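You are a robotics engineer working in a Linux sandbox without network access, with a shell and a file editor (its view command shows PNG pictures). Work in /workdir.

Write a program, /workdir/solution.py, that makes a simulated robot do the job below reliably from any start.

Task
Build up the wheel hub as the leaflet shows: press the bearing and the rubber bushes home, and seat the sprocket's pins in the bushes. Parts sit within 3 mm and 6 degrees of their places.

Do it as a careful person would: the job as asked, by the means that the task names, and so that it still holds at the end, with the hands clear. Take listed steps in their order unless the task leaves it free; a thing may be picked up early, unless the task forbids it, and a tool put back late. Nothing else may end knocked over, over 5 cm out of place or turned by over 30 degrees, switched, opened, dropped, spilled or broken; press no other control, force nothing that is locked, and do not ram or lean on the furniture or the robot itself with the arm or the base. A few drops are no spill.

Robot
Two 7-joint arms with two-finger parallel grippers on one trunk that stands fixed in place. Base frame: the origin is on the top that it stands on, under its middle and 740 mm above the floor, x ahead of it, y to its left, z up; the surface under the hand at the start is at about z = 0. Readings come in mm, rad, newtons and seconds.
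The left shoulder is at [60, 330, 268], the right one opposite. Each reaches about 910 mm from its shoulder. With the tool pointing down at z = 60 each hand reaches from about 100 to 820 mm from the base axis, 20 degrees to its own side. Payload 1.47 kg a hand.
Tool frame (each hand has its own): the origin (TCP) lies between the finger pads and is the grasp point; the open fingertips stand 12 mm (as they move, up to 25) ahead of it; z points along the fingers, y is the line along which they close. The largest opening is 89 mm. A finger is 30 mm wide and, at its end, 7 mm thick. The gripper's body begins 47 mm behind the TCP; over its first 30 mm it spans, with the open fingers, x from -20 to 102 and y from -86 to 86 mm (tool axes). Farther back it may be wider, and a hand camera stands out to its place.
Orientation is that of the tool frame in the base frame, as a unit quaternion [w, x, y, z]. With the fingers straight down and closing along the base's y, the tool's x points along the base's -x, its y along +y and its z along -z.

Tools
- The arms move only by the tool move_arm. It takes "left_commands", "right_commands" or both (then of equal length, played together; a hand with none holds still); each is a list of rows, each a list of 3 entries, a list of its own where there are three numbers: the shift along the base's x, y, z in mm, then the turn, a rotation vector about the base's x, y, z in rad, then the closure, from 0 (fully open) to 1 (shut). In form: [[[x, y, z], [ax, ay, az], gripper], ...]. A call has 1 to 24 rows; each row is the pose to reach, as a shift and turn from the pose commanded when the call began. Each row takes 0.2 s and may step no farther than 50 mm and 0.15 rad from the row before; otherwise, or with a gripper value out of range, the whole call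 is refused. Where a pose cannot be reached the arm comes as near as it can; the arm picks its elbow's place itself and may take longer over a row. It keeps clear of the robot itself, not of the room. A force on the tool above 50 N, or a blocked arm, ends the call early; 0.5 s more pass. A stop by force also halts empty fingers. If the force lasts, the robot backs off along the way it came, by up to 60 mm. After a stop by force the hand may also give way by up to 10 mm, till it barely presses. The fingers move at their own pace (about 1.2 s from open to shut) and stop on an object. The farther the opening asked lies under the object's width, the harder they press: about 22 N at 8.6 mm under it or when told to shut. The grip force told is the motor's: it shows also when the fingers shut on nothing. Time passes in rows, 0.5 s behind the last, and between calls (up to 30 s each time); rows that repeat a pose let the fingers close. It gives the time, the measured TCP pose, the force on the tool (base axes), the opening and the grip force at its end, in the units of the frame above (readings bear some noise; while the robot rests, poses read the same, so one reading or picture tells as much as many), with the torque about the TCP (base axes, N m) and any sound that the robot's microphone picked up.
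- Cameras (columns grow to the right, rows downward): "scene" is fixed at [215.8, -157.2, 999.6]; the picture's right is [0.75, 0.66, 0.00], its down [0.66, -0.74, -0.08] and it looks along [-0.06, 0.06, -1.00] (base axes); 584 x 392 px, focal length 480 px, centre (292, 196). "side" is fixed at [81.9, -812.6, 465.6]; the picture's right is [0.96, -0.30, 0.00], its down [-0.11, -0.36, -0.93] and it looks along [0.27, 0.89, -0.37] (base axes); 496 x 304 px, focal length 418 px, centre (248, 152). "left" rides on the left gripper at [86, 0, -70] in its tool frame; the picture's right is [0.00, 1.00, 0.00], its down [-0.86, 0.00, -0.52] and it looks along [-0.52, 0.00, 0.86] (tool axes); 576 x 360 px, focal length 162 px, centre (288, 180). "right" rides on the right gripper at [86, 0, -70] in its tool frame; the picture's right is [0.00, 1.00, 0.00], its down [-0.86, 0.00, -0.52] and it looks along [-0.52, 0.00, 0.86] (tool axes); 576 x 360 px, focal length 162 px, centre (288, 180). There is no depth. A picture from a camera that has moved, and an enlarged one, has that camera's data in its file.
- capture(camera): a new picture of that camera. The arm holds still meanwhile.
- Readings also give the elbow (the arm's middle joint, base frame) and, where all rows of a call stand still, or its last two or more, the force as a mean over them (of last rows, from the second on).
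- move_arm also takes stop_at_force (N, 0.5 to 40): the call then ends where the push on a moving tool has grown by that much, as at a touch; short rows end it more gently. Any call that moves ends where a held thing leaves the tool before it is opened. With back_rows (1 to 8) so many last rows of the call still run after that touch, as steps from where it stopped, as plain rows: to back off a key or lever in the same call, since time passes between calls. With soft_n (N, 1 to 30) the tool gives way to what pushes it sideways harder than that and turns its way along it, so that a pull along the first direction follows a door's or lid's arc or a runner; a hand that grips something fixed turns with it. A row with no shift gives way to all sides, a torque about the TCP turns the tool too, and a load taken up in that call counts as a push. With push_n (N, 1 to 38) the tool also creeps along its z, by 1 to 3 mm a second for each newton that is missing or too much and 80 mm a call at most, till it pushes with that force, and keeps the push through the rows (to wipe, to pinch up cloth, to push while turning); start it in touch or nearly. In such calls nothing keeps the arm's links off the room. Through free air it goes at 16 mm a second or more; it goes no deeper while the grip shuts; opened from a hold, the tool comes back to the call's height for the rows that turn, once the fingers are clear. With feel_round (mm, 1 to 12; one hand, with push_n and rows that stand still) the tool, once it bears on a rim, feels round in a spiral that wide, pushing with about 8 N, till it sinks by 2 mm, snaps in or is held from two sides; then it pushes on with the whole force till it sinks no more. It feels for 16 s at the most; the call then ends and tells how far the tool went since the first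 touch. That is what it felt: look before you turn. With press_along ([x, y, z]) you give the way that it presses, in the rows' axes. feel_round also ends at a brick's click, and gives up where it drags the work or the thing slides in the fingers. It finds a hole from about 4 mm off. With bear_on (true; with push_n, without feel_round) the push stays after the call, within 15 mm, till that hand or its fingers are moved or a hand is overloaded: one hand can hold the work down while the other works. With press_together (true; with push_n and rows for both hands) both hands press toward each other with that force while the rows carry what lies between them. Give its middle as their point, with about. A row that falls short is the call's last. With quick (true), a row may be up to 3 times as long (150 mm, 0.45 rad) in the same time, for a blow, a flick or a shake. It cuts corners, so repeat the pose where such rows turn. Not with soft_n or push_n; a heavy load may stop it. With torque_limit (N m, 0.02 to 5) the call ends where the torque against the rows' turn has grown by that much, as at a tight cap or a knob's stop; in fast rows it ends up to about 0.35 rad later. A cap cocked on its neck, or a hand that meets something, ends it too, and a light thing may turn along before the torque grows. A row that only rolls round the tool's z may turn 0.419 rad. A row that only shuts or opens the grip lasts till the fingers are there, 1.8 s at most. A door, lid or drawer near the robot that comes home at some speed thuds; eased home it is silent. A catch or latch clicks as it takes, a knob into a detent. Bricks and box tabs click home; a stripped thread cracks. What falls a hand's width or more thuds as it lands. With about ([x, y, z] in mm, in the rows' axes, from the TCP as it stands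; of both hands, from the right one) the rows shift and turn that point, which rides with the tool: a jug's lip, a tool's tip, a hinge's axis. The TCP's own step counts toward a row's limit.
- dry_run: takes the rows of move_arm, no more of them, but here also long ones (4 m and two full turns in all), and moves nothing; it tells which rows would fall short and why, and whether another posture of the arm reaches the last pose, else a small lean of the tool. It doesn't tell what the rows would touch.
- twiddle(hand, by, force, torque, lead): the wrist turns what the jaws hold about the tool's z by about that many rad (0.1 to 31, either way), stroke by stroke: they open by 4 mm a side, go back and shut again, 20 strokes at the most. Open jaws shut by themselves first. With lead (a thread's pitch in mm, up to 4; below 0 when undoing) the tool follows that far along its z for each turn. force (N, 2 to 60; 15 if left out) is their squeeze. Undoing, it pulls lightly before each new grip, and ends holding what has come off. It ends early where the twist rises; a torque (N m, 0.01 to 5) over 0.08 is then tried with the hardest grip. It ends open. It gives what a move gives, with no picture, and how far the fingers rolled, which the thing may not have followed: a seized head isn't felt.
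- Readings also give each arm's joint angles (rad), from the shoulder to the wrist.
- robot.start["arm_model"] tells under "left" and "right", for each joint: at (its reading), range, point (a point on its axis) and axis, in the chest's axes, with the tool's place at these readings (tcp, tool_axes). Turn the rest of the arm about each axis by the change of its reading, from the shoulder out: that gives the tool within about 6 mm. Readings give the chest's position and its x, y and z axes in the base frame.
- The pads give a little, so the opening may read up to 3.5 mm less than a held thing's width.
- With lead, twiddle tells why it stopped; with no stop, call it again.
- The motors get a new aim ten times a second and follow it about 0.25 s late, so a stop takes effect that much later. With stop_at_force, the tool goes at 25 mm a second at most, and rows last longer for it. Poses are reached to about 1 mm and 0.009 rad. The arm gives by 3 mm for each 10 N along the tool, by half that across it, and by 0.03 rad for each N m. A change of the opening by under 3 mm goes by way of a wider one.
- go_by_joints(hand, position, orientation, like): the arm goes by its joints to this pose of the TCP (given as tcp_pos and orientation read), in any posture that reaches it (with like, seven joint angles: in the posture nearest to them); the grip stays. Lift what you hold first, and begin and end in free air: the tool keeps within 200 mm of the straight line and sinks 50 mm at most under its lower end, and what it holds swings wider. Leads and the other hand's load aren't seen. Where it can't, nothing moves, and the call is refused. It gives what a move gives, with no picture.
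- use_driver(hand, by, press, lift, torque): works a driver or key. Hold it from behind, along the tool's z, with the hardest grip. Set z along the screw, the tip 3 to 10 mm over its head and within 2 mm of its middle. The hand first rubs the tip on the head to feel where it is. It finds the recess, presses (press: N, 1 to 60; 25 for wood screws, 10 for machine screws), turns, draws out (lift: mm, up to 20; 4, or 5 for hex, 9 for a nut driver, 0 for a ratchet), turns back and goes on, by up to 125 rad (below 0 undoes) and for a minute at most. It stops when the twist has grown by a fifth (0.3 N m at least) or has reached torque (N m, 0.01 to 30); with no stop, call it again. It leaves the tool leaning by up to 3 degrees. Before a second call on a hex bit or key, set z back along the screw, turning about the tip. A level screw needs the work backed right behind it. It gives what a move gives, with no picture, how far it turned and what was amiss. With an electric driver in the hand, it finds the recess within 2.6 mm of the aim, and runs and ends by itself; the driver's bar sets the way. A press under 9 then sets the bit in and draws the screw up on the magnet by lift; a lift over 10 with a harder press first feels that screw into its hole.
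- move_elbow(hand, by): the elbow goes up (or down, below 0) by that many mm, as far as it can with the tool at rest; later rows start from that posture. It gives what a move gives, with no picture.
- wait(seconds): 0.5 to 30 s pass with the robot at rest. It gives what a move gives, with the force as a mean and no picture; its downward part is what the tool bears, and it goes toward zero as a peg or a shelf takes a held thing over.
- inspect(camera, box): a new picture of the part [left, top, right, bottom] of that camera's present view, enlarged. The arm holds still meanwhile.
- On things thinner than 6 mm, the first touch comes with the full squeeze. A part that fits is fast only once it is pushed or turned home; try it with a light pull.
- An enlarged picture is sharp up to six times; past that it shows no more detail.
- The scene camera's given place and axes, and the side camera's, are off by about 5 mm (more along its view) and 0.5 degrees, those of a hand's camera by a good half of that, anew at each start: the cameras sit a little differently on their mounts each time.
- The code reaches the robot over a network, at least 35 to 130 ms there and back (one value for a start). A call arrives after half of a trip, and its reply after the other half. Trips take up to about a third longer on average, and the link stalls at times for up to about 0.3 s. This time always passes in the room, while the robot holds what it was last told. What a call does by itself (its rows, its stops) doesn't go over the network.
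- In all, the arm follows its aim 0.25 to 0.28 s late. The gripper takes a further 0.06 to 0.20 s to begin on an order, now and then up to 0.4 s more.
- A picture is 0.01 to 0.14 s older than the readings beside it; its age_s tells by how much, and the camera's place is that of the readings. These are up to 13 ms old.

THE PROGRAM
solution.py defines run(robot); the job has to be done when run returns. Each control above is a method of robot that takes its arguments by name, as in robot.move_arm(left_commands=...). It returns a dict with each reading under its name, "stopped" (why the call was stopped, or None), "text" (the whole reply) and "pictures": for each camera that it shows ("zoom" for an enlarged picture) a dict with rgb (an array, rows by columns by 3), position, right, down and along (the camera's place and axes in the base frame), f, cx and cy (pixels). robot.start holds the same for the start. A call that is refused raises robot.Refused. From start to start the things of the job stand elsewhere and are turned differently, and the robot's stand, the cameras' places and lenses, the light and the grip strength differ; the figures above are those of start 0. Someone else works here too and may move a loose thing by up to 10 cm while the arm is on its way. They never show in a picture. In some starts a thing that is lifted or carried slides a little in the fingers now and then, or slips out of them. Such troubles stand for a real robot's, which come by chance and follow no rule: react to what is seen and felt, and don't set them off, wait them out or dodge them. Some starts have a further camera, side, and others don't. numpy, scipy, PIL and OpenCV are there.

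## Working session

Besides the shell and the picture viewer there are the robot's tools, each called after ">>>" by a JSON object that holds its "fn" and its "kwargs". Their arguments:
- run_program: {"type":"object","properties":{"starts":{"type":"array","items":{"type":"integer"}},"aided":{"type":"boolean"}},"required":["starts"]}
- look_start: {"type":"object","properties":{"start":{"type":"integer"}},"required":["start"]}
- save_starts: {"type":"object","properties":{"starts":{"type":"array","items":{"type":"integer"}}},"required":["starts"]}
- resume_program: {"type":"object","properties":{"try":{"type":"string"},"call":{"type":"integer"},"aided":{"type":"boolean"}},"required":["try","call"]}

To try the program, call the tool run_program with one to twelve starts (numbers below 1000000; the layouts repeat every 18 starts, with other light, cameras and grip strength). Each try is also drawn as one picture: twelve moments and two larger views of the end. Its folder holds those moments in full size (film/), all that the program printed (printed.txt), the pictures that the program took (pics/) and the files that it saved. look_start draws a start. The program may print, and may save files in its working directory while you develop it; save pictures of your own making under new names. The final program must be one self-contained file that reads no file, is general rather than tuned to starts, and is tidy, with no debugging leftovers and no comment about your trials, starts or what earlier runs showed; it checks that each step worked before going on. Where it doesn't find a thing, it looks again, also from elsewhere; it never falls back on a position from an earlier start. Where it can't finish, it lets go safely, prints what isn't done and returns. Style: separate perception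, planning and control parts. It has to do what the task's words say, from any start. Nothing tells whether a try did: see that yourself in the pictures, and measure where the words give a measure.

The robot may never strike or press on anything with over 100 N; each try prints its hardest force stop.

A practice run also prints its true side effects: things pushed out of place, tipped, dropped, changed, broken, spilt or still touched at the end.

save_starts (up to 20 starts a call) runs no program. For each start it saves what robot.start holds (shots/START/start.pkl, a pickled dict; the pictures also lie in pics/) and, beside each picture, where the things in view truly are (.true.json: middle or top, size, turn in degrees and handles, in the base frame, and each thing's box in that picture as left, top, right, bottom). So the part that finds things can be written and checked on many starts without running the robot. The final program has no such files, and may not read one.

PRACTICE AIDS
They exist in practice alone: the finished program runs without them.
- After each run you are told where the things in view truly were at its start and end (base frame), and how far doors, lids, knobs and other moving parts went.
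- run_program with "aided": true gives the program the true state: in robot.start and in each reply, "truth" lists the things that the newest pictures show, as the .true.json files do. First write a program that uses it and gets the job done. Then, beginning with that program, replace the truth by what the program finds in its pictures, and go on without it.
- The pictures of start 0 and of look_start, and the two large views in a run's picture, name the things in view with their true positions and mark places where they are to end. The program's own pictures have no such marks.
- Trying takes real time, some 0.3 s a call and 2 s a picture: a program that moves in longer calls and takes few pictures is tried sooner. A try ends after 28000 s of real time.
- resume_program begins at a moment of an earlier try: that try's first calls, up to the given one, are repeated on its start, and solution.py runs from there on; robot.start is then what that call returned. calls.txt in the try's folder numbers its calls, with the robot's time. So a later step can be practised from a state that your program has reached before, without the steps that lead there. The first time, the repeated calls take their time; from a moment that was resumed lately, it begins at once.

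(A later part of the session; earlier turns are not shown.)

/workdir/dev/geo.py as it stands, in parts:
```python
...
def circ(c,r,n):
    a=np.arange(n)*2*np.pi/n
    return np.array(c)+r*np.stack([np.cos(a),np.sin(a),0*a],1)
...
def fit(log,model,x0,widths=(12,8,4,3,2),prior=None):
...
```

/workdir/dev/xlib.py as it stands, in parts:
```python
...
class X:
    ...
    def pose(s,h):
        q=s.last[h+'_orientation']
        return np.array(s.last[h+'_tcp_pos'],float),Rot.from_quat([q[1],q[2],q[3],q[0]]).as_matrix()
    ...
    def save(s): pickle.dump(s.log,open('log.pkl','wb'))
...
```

View /workdir/tmp/a.png

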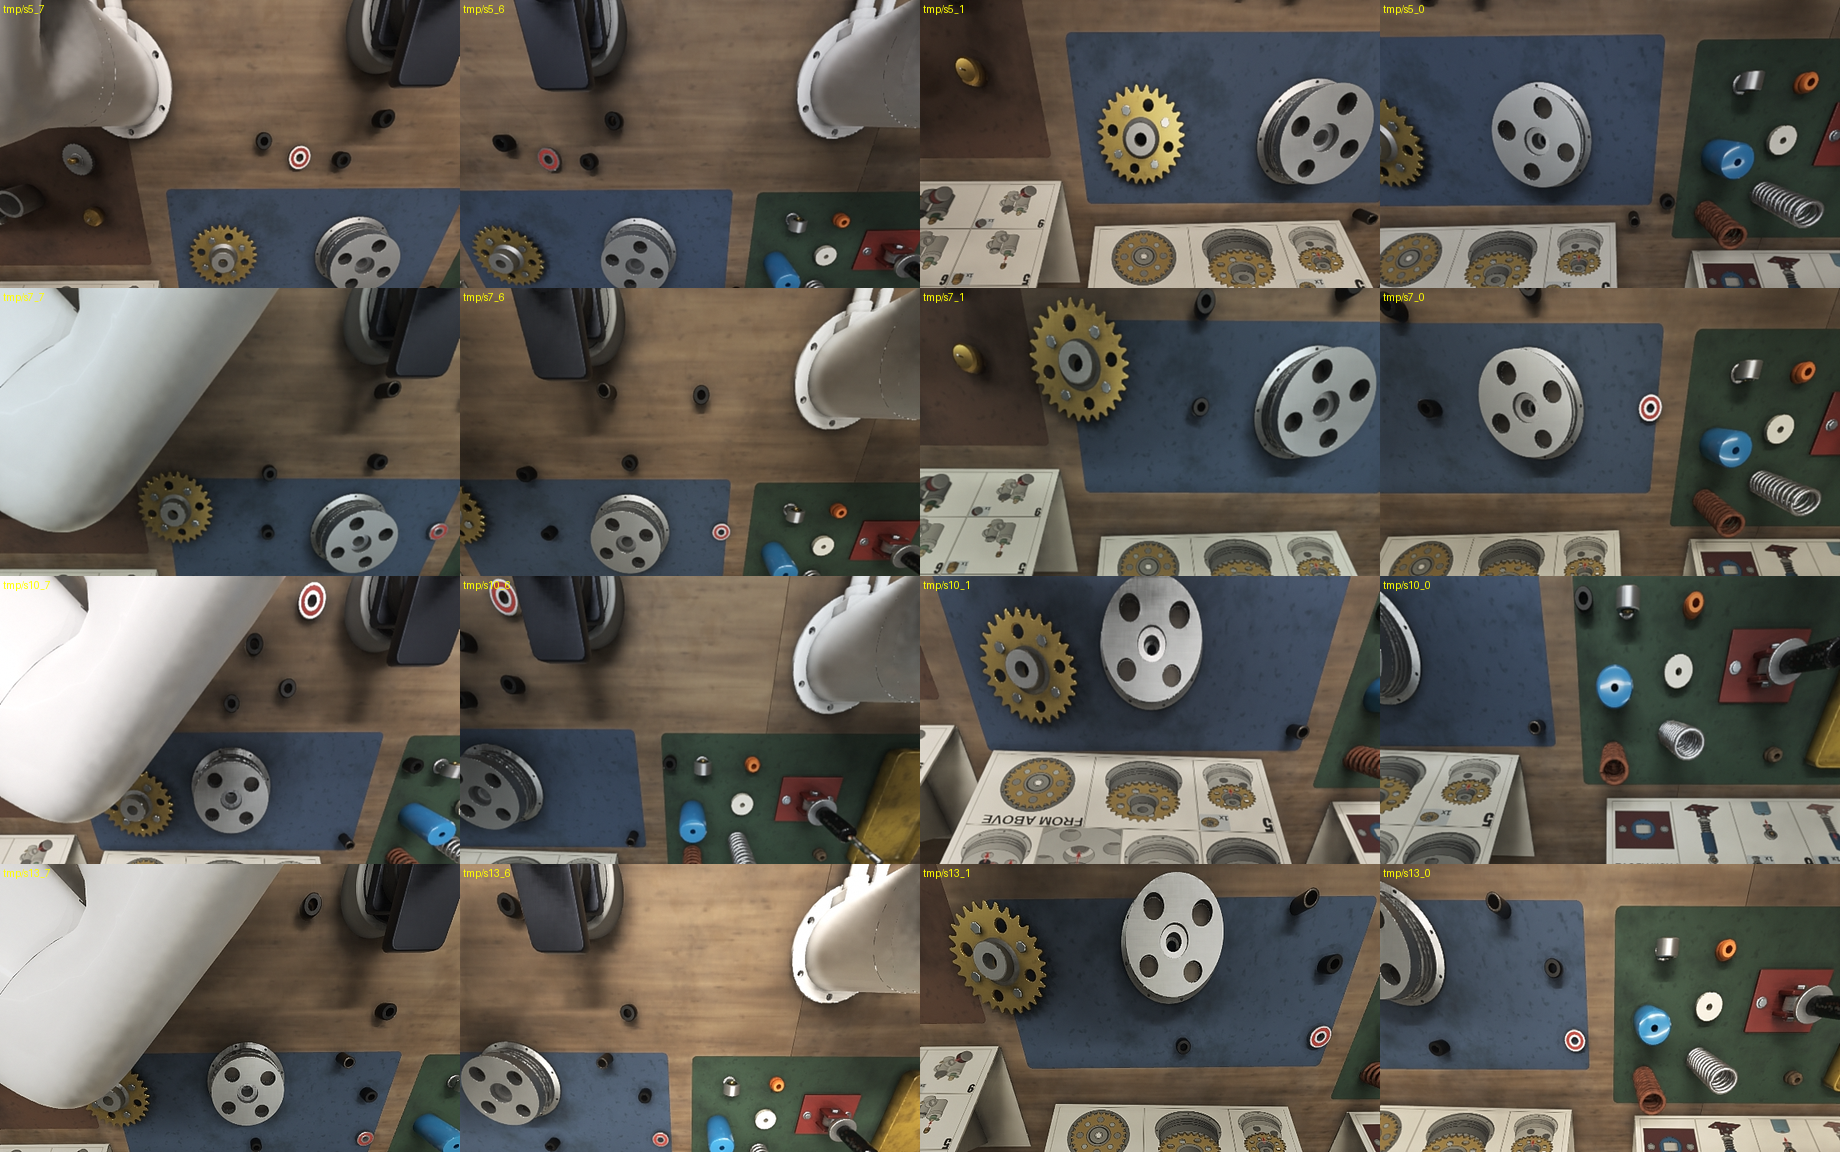

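```bash
cd /workdir; mkdir -p src; cat > src/a_head.py <<'EOF'
"""Build up the wheel hub: spacer tube, bearing, four rubber bushes, sprocket.

Perception  finds the parts and the obstacles in pictures of the hand cameras.
Planning    chooses the hand, the grasp and a path that is clear of the obstacles.
Control     moves the arms, by feel where they touch, and checks each step.

Lengths are in mm and angles in rad, in the base frame unless a name says otherwise.
"""
from dataclasses import dataclass, replace

import cv2
import numpy as np
from scipy import ndimage
from scipy.optimize import least_squares
from scipy.spatial.transform import Rotation

HANDS = ("left", "right")
UP = np.array([0.0, 0.0, 1.0])
QUARTER = np.pi / 2

# Outer radius, bore radius and height of each part.
SIZE = {
    "hub": (56.0, 9.3, 56.0),
    "tube": (9.0, 6.2, 34.0),
    "bearing": (16.0, 5.0, 10.0),
    "bush": (11.0, 5.7, 22.0),
    "sprocket": (60.0, 8.35, 42.0),
}
HUB_TOP = 56.0
HUB_FLANGE = 66.0
SEAT_RADIUS = 16.15
POCKET_RADIUS = 11.27
PITCH = 38.0            # radius of the circle of the pockets, and of the sprocket's pins
BOSS_RADIUS = 20.0
PLATE_TOP = 20.0        # above the ends of the sprocket's pins

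# Height of the rim that a part has to pass, and of its foot once it is home.
RIM = {"tube": 46.0, "bearing": 56.0, "bush": 56.0, "sprocket": 62.0}
HOME = {"tube": 12.0, "bearing": 46.0, "bush": 40.0, "sprocket": 47.0}


# ======================================================================================
# Geometry
# ======================================================================================

def wrap(angle, period=2 * np.pi):
    return (angle + period / 2) % period - period / 2


def unit(v):
    return v / np.maximum(np.linalg.norm(v, axis=-1, keepdims=True), 1e-9)


def turn(vector):
    return Rotation.from_rotvec(vector).as_matrix()


def rotvec(matrix):
    return Rotation.from_matrix(matrix).as_rotvec()


def heading(v):
    return float(np.arctan2(v[1], v[0]))


def ray(angle):
    """Level unit vector(s) with the given heading."""
    angle = np.asarray(angle, float)
    return np.stack([np.cos(angle), np.sin(angle), np.zeros_like(angle)], -1)


def at_height(p, z):
    return np.array([p[0], p[1], z], float)


def apart(a, b):
    """Level distance between two points."""
    return float(np.hypot(a[0] - b[0], a[1] - b[1]))


@dataclass(frozen=True)
class Pose:
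    """A place and three axes (the columns of R)."""
    p: np.ndarray
    R: np.ndarray

    def __matmul__(self, other):
        return Pose(self.p + self.R @ other.p, self.R @ other.R)

    def inverse(self):
        return Pose(-self.R.T @ self.p, self.R.T)

    def apply(self, points):
        return self.p + np.asarray(points) @ self.R.T

    def local(self, points):
        return (np.asarray(points) - self.p) @ self.R

    def shifted(self, by):
        return Pose(self.p + by, self.R)

    @property
    def yaw(self):
        return heading(self.R[:, 0])

    @property
    def lean(self):
        """Angle between the z axis and the vertical, either way up."""
        return float(np.arccos(min(1.0, abs(self.R[2, 2]))))


def upright(p, yaw=0.0):
    return Pose(np.array(p, float), turn(yaw * UP))


def tool_axes(yaw, tilt=0.0):
    """Fingers down, the camera's side toward yaw; a tilt over 0 lowers the camera."""
    return turn(yaw * UP) @ np.diag([1.0, -1.0, -1.0]) @ turn([0.0, -tilt, 0.0])


@dataclass(eq=False)
class Part:
    """A part, with its pose at the middle of its axis. The yaw of the hub points at
    a pocket, that of the sprocket at a pin."""
    kind: str
    pose: Pose
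    score: float = 0.0

    @property
    def p(self):
        return self.pose.p

    @property
    def lying(self):
        return self.pose.lean > np.pi / 4


def standing(kind, p, yaw=0.0, floor=0.0, score=0.0):
    return Part(kind, upright(at_height(p, floor + SIZE[kind][2] / 2), yaw), score)


def lying(kind, p, direction, floor=0.0):
    axes = turn(direction * UP) @ turn([0.0, QUARTER, 0.0])
    return Part(kind, Pose(at_height(p, floor + SIZE[kind][0]), axes))


def pockets(hub):
    return at_height(hub.p, HUB_TOP) + PITCH * ray(hub.pose.yaw + QUARTER * np.arange(4))
EOF
cat > src/b_view.py <<'EOF'


# ======================================================================================
# Perception: pictures
# ======================================================================================

class Mount:
    """How a camera really sits, as a shift and a turn in its own axes."""

    def __init__(self):
        self.offset = np.zeros(6)
        self.measured = False


class View:
    """A picture with its camera. The camera's pose follows the mount's calibration."""

    def __init__(self, picture, mount):
        self.rgb = np.asarray(picture["rgb"], np.float32)
        axes = np.array([picture["right"], picture["down"], picture["along"]], float).T
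        self.given = Pose(np.array(picture["position"], float), Rotation.from_matrix(axes).as_matrix())
        self.f = float(picture["f"])
        self.centre = np.array([picture["cx"], picture["cy"]], float) - 0.5
        self.mount = mount

    @property
    def camera(self):
        return self.given @ Pose(self.mount.offset[:3], turn(self.mount.offset[3:]))

    @property
    def size(self):
        return self.rgb.shape[1], self.rgb.shape[0]

    def project(self, points):
        v = self.camera.local(points)
        return self.centre + self.f * v[..., :2] / np.maximum(v[..., 2:], 1e-3)

    def sees(self, uv, margin=2):
        width, height = self.size
        return ((uv[..., 0] > margin) & (uv[..., 0] < width - 1 - margin)
                & (uv[..., 1] > margin) & (uv[..., 1] < height - 1 - margin))

    def plane(self, z):
        """Homography from (x, y) at height z to pixels."""
        camera = self.camera
        lens = np.array([[self.f, 0, self.centre[0]], [0, self.f, self.centre[1]], [0, 0, 1]])
        return lens @ camera.R.T @ np.array([[1, 0, -camera.p[0]], [0, 1, -camera.p[1]], [0, 0, z - camera.p[2]]])

    def from_above(self, grid, z):
        """The picture as a map of the plane at height z, and where that map is valid."""
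        warp = self.plane(z) @ grid.to_world
        flags = cv2.INTER_LINEAR | cv2.WARP_INVERSE_MAP
        image = cv2.warpPerspective(self.rgb, warp, grid.shape[::-1], flags=flags, borderMode=cv2.BORDER_REPLICATE)
        points = grid.points(z)
        return image, self.sees(self.project(points)) & (self.camera.local(points)[..., 2] > 1)


class Grid:
    """Cells over a rectangle of the table: rows go along y, columns along x."""

    def __init__(self, low, high, cell):
        self.low, self.cell = np.array(low[:2], float), cell
        self.shape = tuple(int((high[k] - low[k]) / cell) + 1 for k in (1, 0))
        self.to_world = np.array([[cell, 0, low[0]], [0, cell, low[1]], [0, 0, 1]], float)

    def points(self, z=0.0):
        rows, columns = np.indices(self.shape)
        return np.stack([self.low[0] + self.cell * columns, self.low[1] + self.cell * rows,
                         np.full(self.shape, float(z))], -1)

    def place(self, row, column):
        return np.array([*(self.low + self.cell * np.array([column, row])), 0.0])


def sample(image, uv):
    """Values of an image at the pixel places uv, of any shape."""
    flat = uv.reshape(-1, 2).astype(np.float32)
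    padded = np.resize(flat, (-(-len(flat) // 1024), 1024, 2))
    values = cv2.remap(image, padded, None, cv2.INTER_LINEAR, borderMode=cv2.BORDER_REPLICATE)
    return values.reshape(-1, *image.shape[2:])[:len(flat)].reshape(*uv.shape[:-1], *image.shape[2:])


def raised_points(reference, partners, top=275.0):
    """Stereo by a sweep of level planes: the points that stand above the table,
    in the frame of the reference camera."""
    def blur(a):
        return cv2.boxFilter(a, -1, (5, 5))

    def detail(image):
        mean = blur(image)
        return mean, np.maximum(blur((image * image).sum(2)) - (mean * mean).sum(2), 0)

    camera = reference.camera
    heights = camera.p[2] - 1 / np.linspace(1 / (camera.p[2] + 10), 1 / (camera.p[2] - top), 110)
    base = cv2.GaussianBlur(reference.rgb, (0, 0), 0.7)
    others = [cv2.GaussianBlur(view.rgb, (0, 0), 0.7) for view in partners]
    base_mean, base_variance = detail(base)
    agreement = np.zeros((len(heights), *base_variance.shape), np.float32)
    for level, z in enumerate(heights):
        for view, image in zip(partners, others):
            warp = view.plane(z) @ np.linalg.inv(reference.plane(z))
            moved = cv2.warpPerspective(image, warp, reference.size, flags=cv2.INTER_LINEAR | cv2.WARP_INVERSE_MAP)
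            mean, variance = detail(moved)
            shared = blur((base * moved).sum(2)) - (base_mean * mean).sum(2)
            colour = np.abs(base_mean - mean).sum(2) / (base_mean + mean + 20).sum(2)
            agreement[level] += (2 * shared / (base_variance + variance + 12) - colour) / len(partners)
    best = agreement.argmax(0)
    score = agreement.max(0)
    on_table = agreement[heights < 9].max(0)
    agreement[np.abs(np.arange(len(heights))[:, None, None] - best) <= 3] = -1
    sure = (score > 0.6) & (score > on_table + 0.15) & (score > agreement.max(0) + 0.08) & (heights[best] > 14)
    levels = np.where(sure, best, -100).astype(np.int16)
    cv2.filterSpeckles(levels, -100, 25, 2)
    rows, columns = np.nonzero(levels >= 0)
    rays = np.c_[(np.c_[columns, rows] - reference.centre) / reference.f, np.ones(len(rows))]
    return rays * ((heights[levels[rows, columns]] - camera.p[2]) / (rays @ camera.R[2]))[:, None]
EOF
cat > dev/common.py <<'EOF'
import sys,glob,pickle,time
import numpy as np
def load_src(upto='z'):
    g={'__name__':'__main__'}
    for f in sorted(glob.glob('/workdir/src/*.py')):
        if f.split('/')[-1][0]<=upto: exec(compile(open(f).read(),f,'exec'),g)
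    return {k:v for k,v in g.items() if not k.startswith('__')}
EOF
cat > tmp/t1.py <<'EOF'
import sys; sys.path.insert(0,'dev')
from common import *
globals().update(load_src())
from PIL import Image
ims=[]
for s in (5,7,10,13,16,17):
    L=pickle.load(open(f'runs/007_start{s}/log.pkl','rb'))
    V=[View(e['pic'],Mount()) for e in L]; t=time.time(); pts=[]
    for i in (0,1,6,7):
        pts.append(V[i].camera.apply(raised_points(V[i],[V[i+2],V[i+4]])))
    P=np.concatenate(pts); print(s,len(P),time.time()-t)
    g=Grid([-40,-560],[600,480],4.); H=np.zeros(g.shape)
    ij=np.round((P[:,:2]-g.low)/4).astype(int); ok=(ij>=0).all(1)&(ij[:,0]<g.shape[1])&(ij[:,1]<g.shape[0])
    np.maximum.at(H,(ij[ok,1],ij[ok,0]),P[ok,2])
    im=cv2.applyColorMap(np.clip(H*255/200,0,255).astype(np.uint8),cv2.COLORMAP_TURBO)[...,::-1].copy(); im[H==0]=0
    im=cv2.resize(im,None,fx=3,fy=3,interpolation=0)
    for t in L[0]['truth0']:
        c=(np.array(t['centre'][:2])-g.low)*3/4+1
        if 'leaf' not in t['name']: cv2.circle(im,(int(c[0]),int(c[1])),int(t['size'][0]*3/8),(255,255,255),1)
    ims.append(np.rot90(im[::-1],1))
Image.fromarray(np.vstack([np.hstack(ims[k:k+2]) for k in (0,2,4)])).save('tmp/a.png')
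EOF
python3 tmp/t1.py
```

```text
5 69638 47.03254771232605
7 57780 42.29857397079468
10 75898 42.06551456451416
13 48695 44.78645849227905
16 61677 41.413763999938965
17 57196 37.94503879547119
```

View /workdir/tmp/a.png

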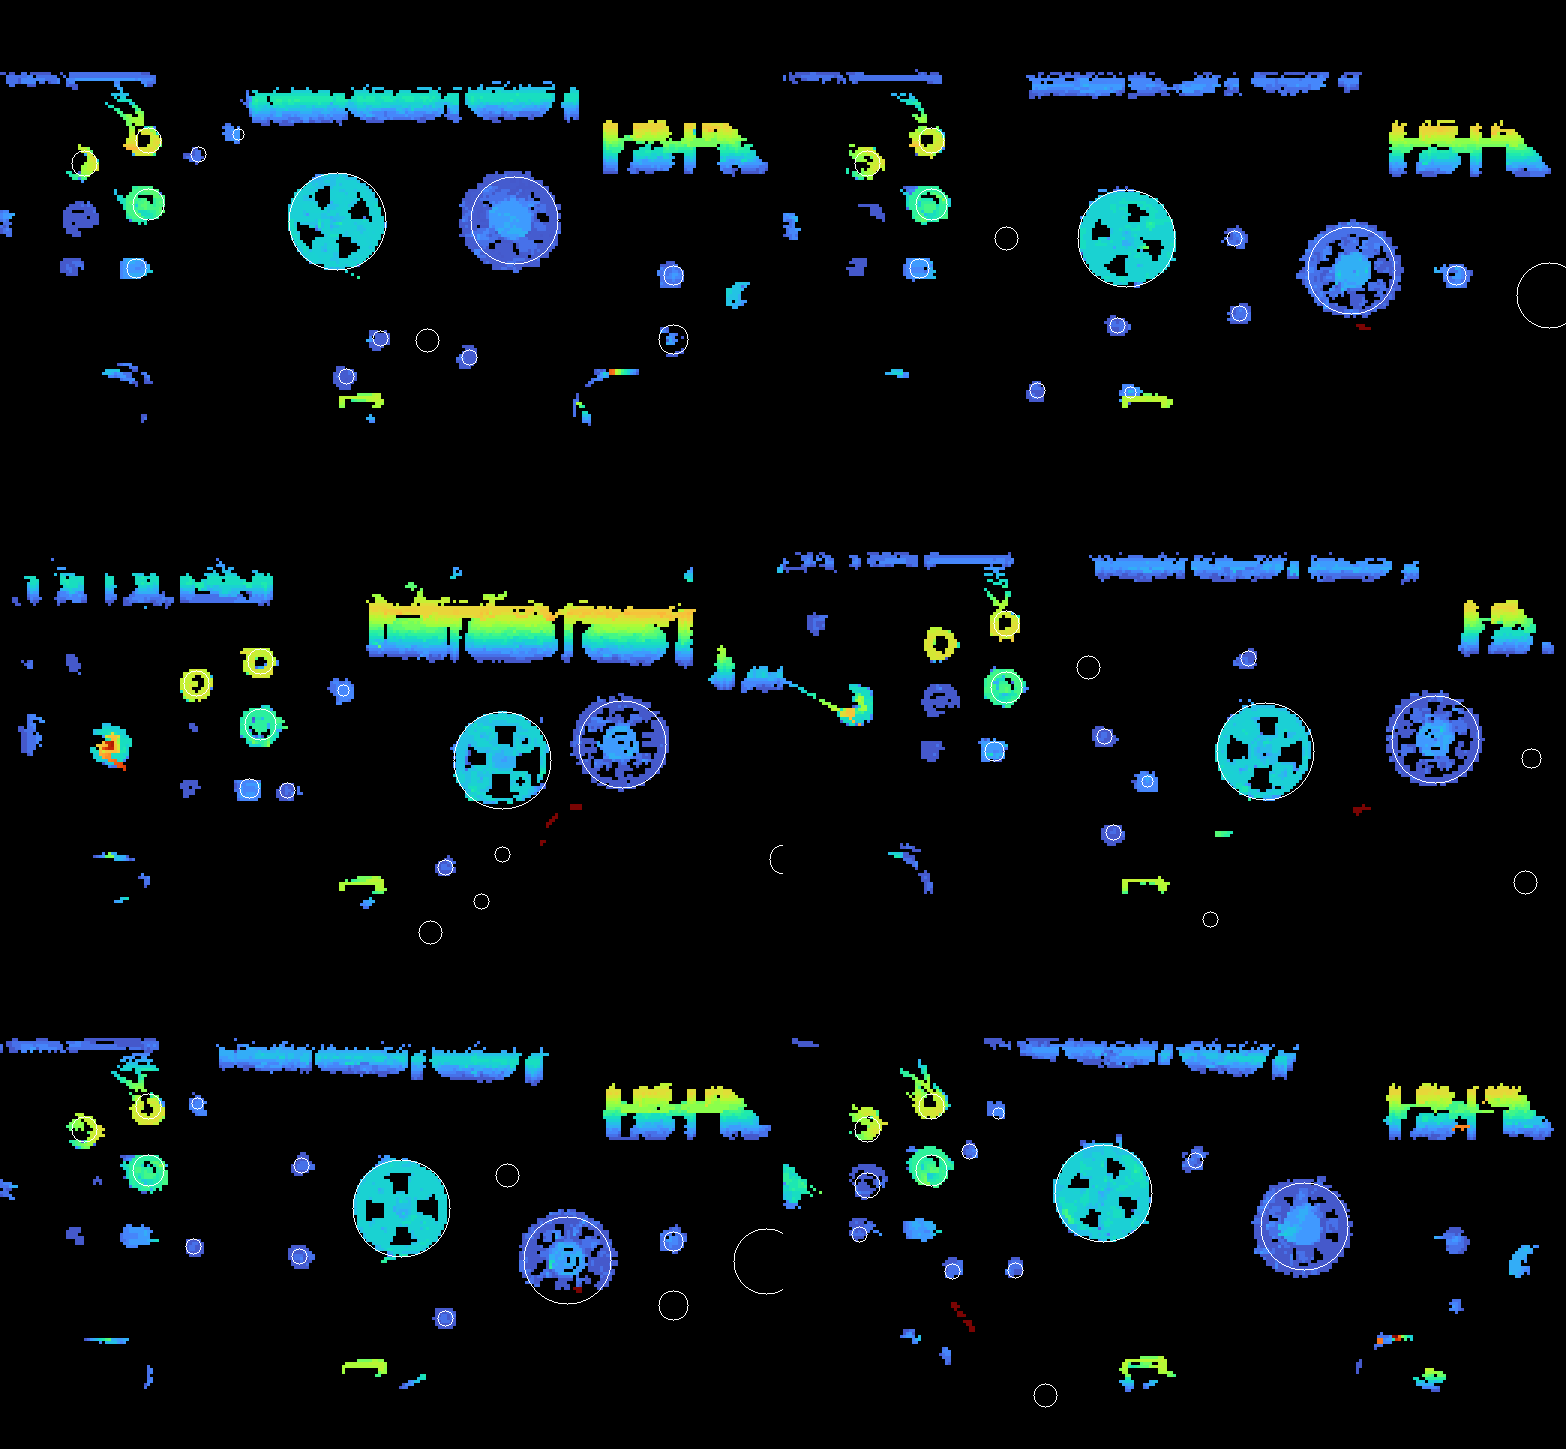

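```bash
cd /workdir; cat > tmp/t2.py <<'EOF'
import sys; sys.path.insert(0,'dev')
from common import *
globals().update(load_src())
from PIL import Image
import geo
he=np.r_[0.066,2.943,1.429,np.radians([-0.054,0.572,-0.547])]
m=Mount(); m.offset=he
L=pickle.load(open('runs/004_start0/log.pkl','rb')); L5=pickle.load(open('runs/005_start0/log.pkl','rb'))
ims=[]
for e,c,rings in [(L[0],(108,-95.6),[(9,0),(9,34),(6.2,34)]),(L[5],(271,196.5),[(16,0),(16,10),(13.3,10),(8.8,10),(5.8,10)]),(L[9],(245,66.5),[(11,0),(11,22),(5.7,22)]),(L5[0],(162,37.5),[(11,0),(11,22),(5.7,22)]),(L5[5],(155,-24.5),[(11,0),(11,22),(5.7,22)]),(L5[10],(101,85.5),[(11,0),(11,22),(5.7,22)])]:
    top=rings[-1]
    x,s=geo.fit([e],lambda x:([geo.circ([x[0],x[1],top[1]],x[2],40)],he),[*c,top[0]],widths=(8,4,2)); print(x)
    v=View(e['pic'],m); sc=2
    im=(255*(cv2.resize(v.rgb,None,fx=sc,fy=sc,interpolation=cv2.INTER_CUBIC).clip(0,255)/255)**.5).astype(np.uint8)
    for r,z in rings:
        for u in v.project(geo.circ([x[0],x[1],z],r,36)): cv2.circle(im,(int((u[0]+.5)*sc),int((u[1]+.5)*sc)),1,(0,255,0),-1)
    ims.append(im[80:600,300:860])
Image.fromarray(np.vstack([np.hstack(ims[:3]),np.hstack(ims[3:])])).save('tmp/a.png')
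EOF
python3 tmp/t2.py
```

```text
med resid [0.44]
[107.686 -94.524   6.302]
med resid [0.08]
[271.257 196.571   5.95 ]
med resid [0.1]
[243.339  67.298   5.711]
med resid [0.06]
[162.166  38.048   5.757]
med resid [0.06]
[155.093 -23.571   5.748]
med resid [0.07]
[100.43   85.628   5.721]
```

View /workdir/tmp/a.png

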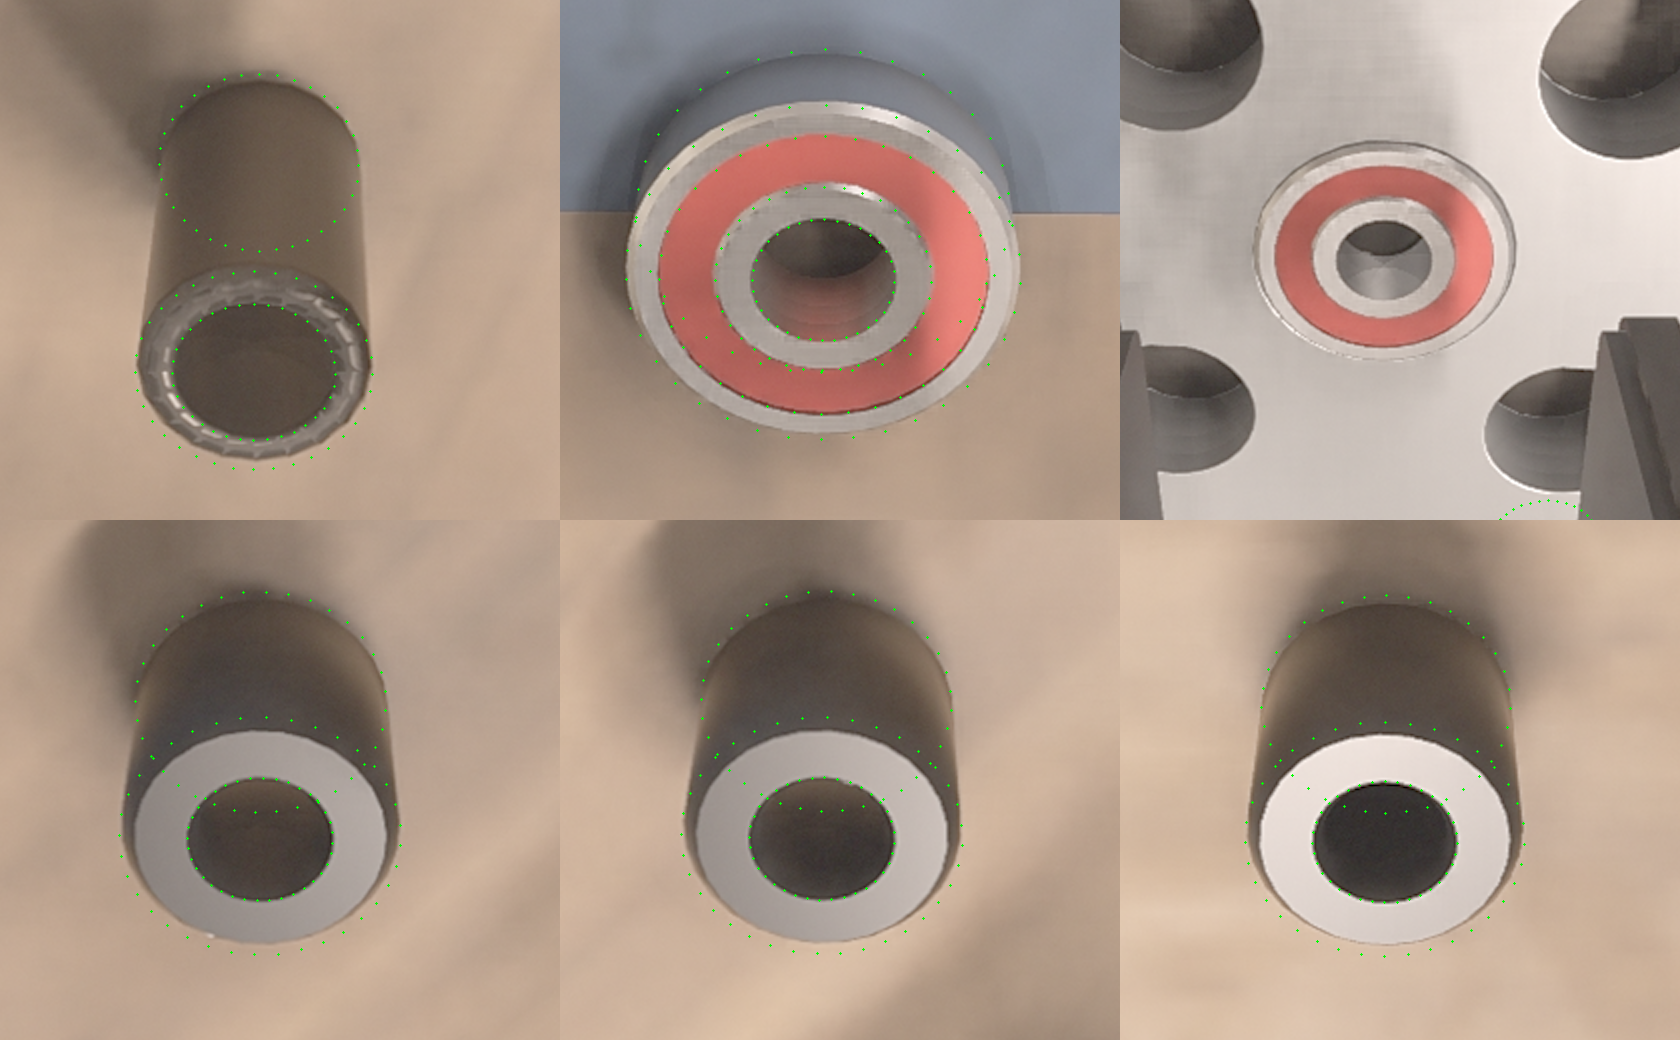

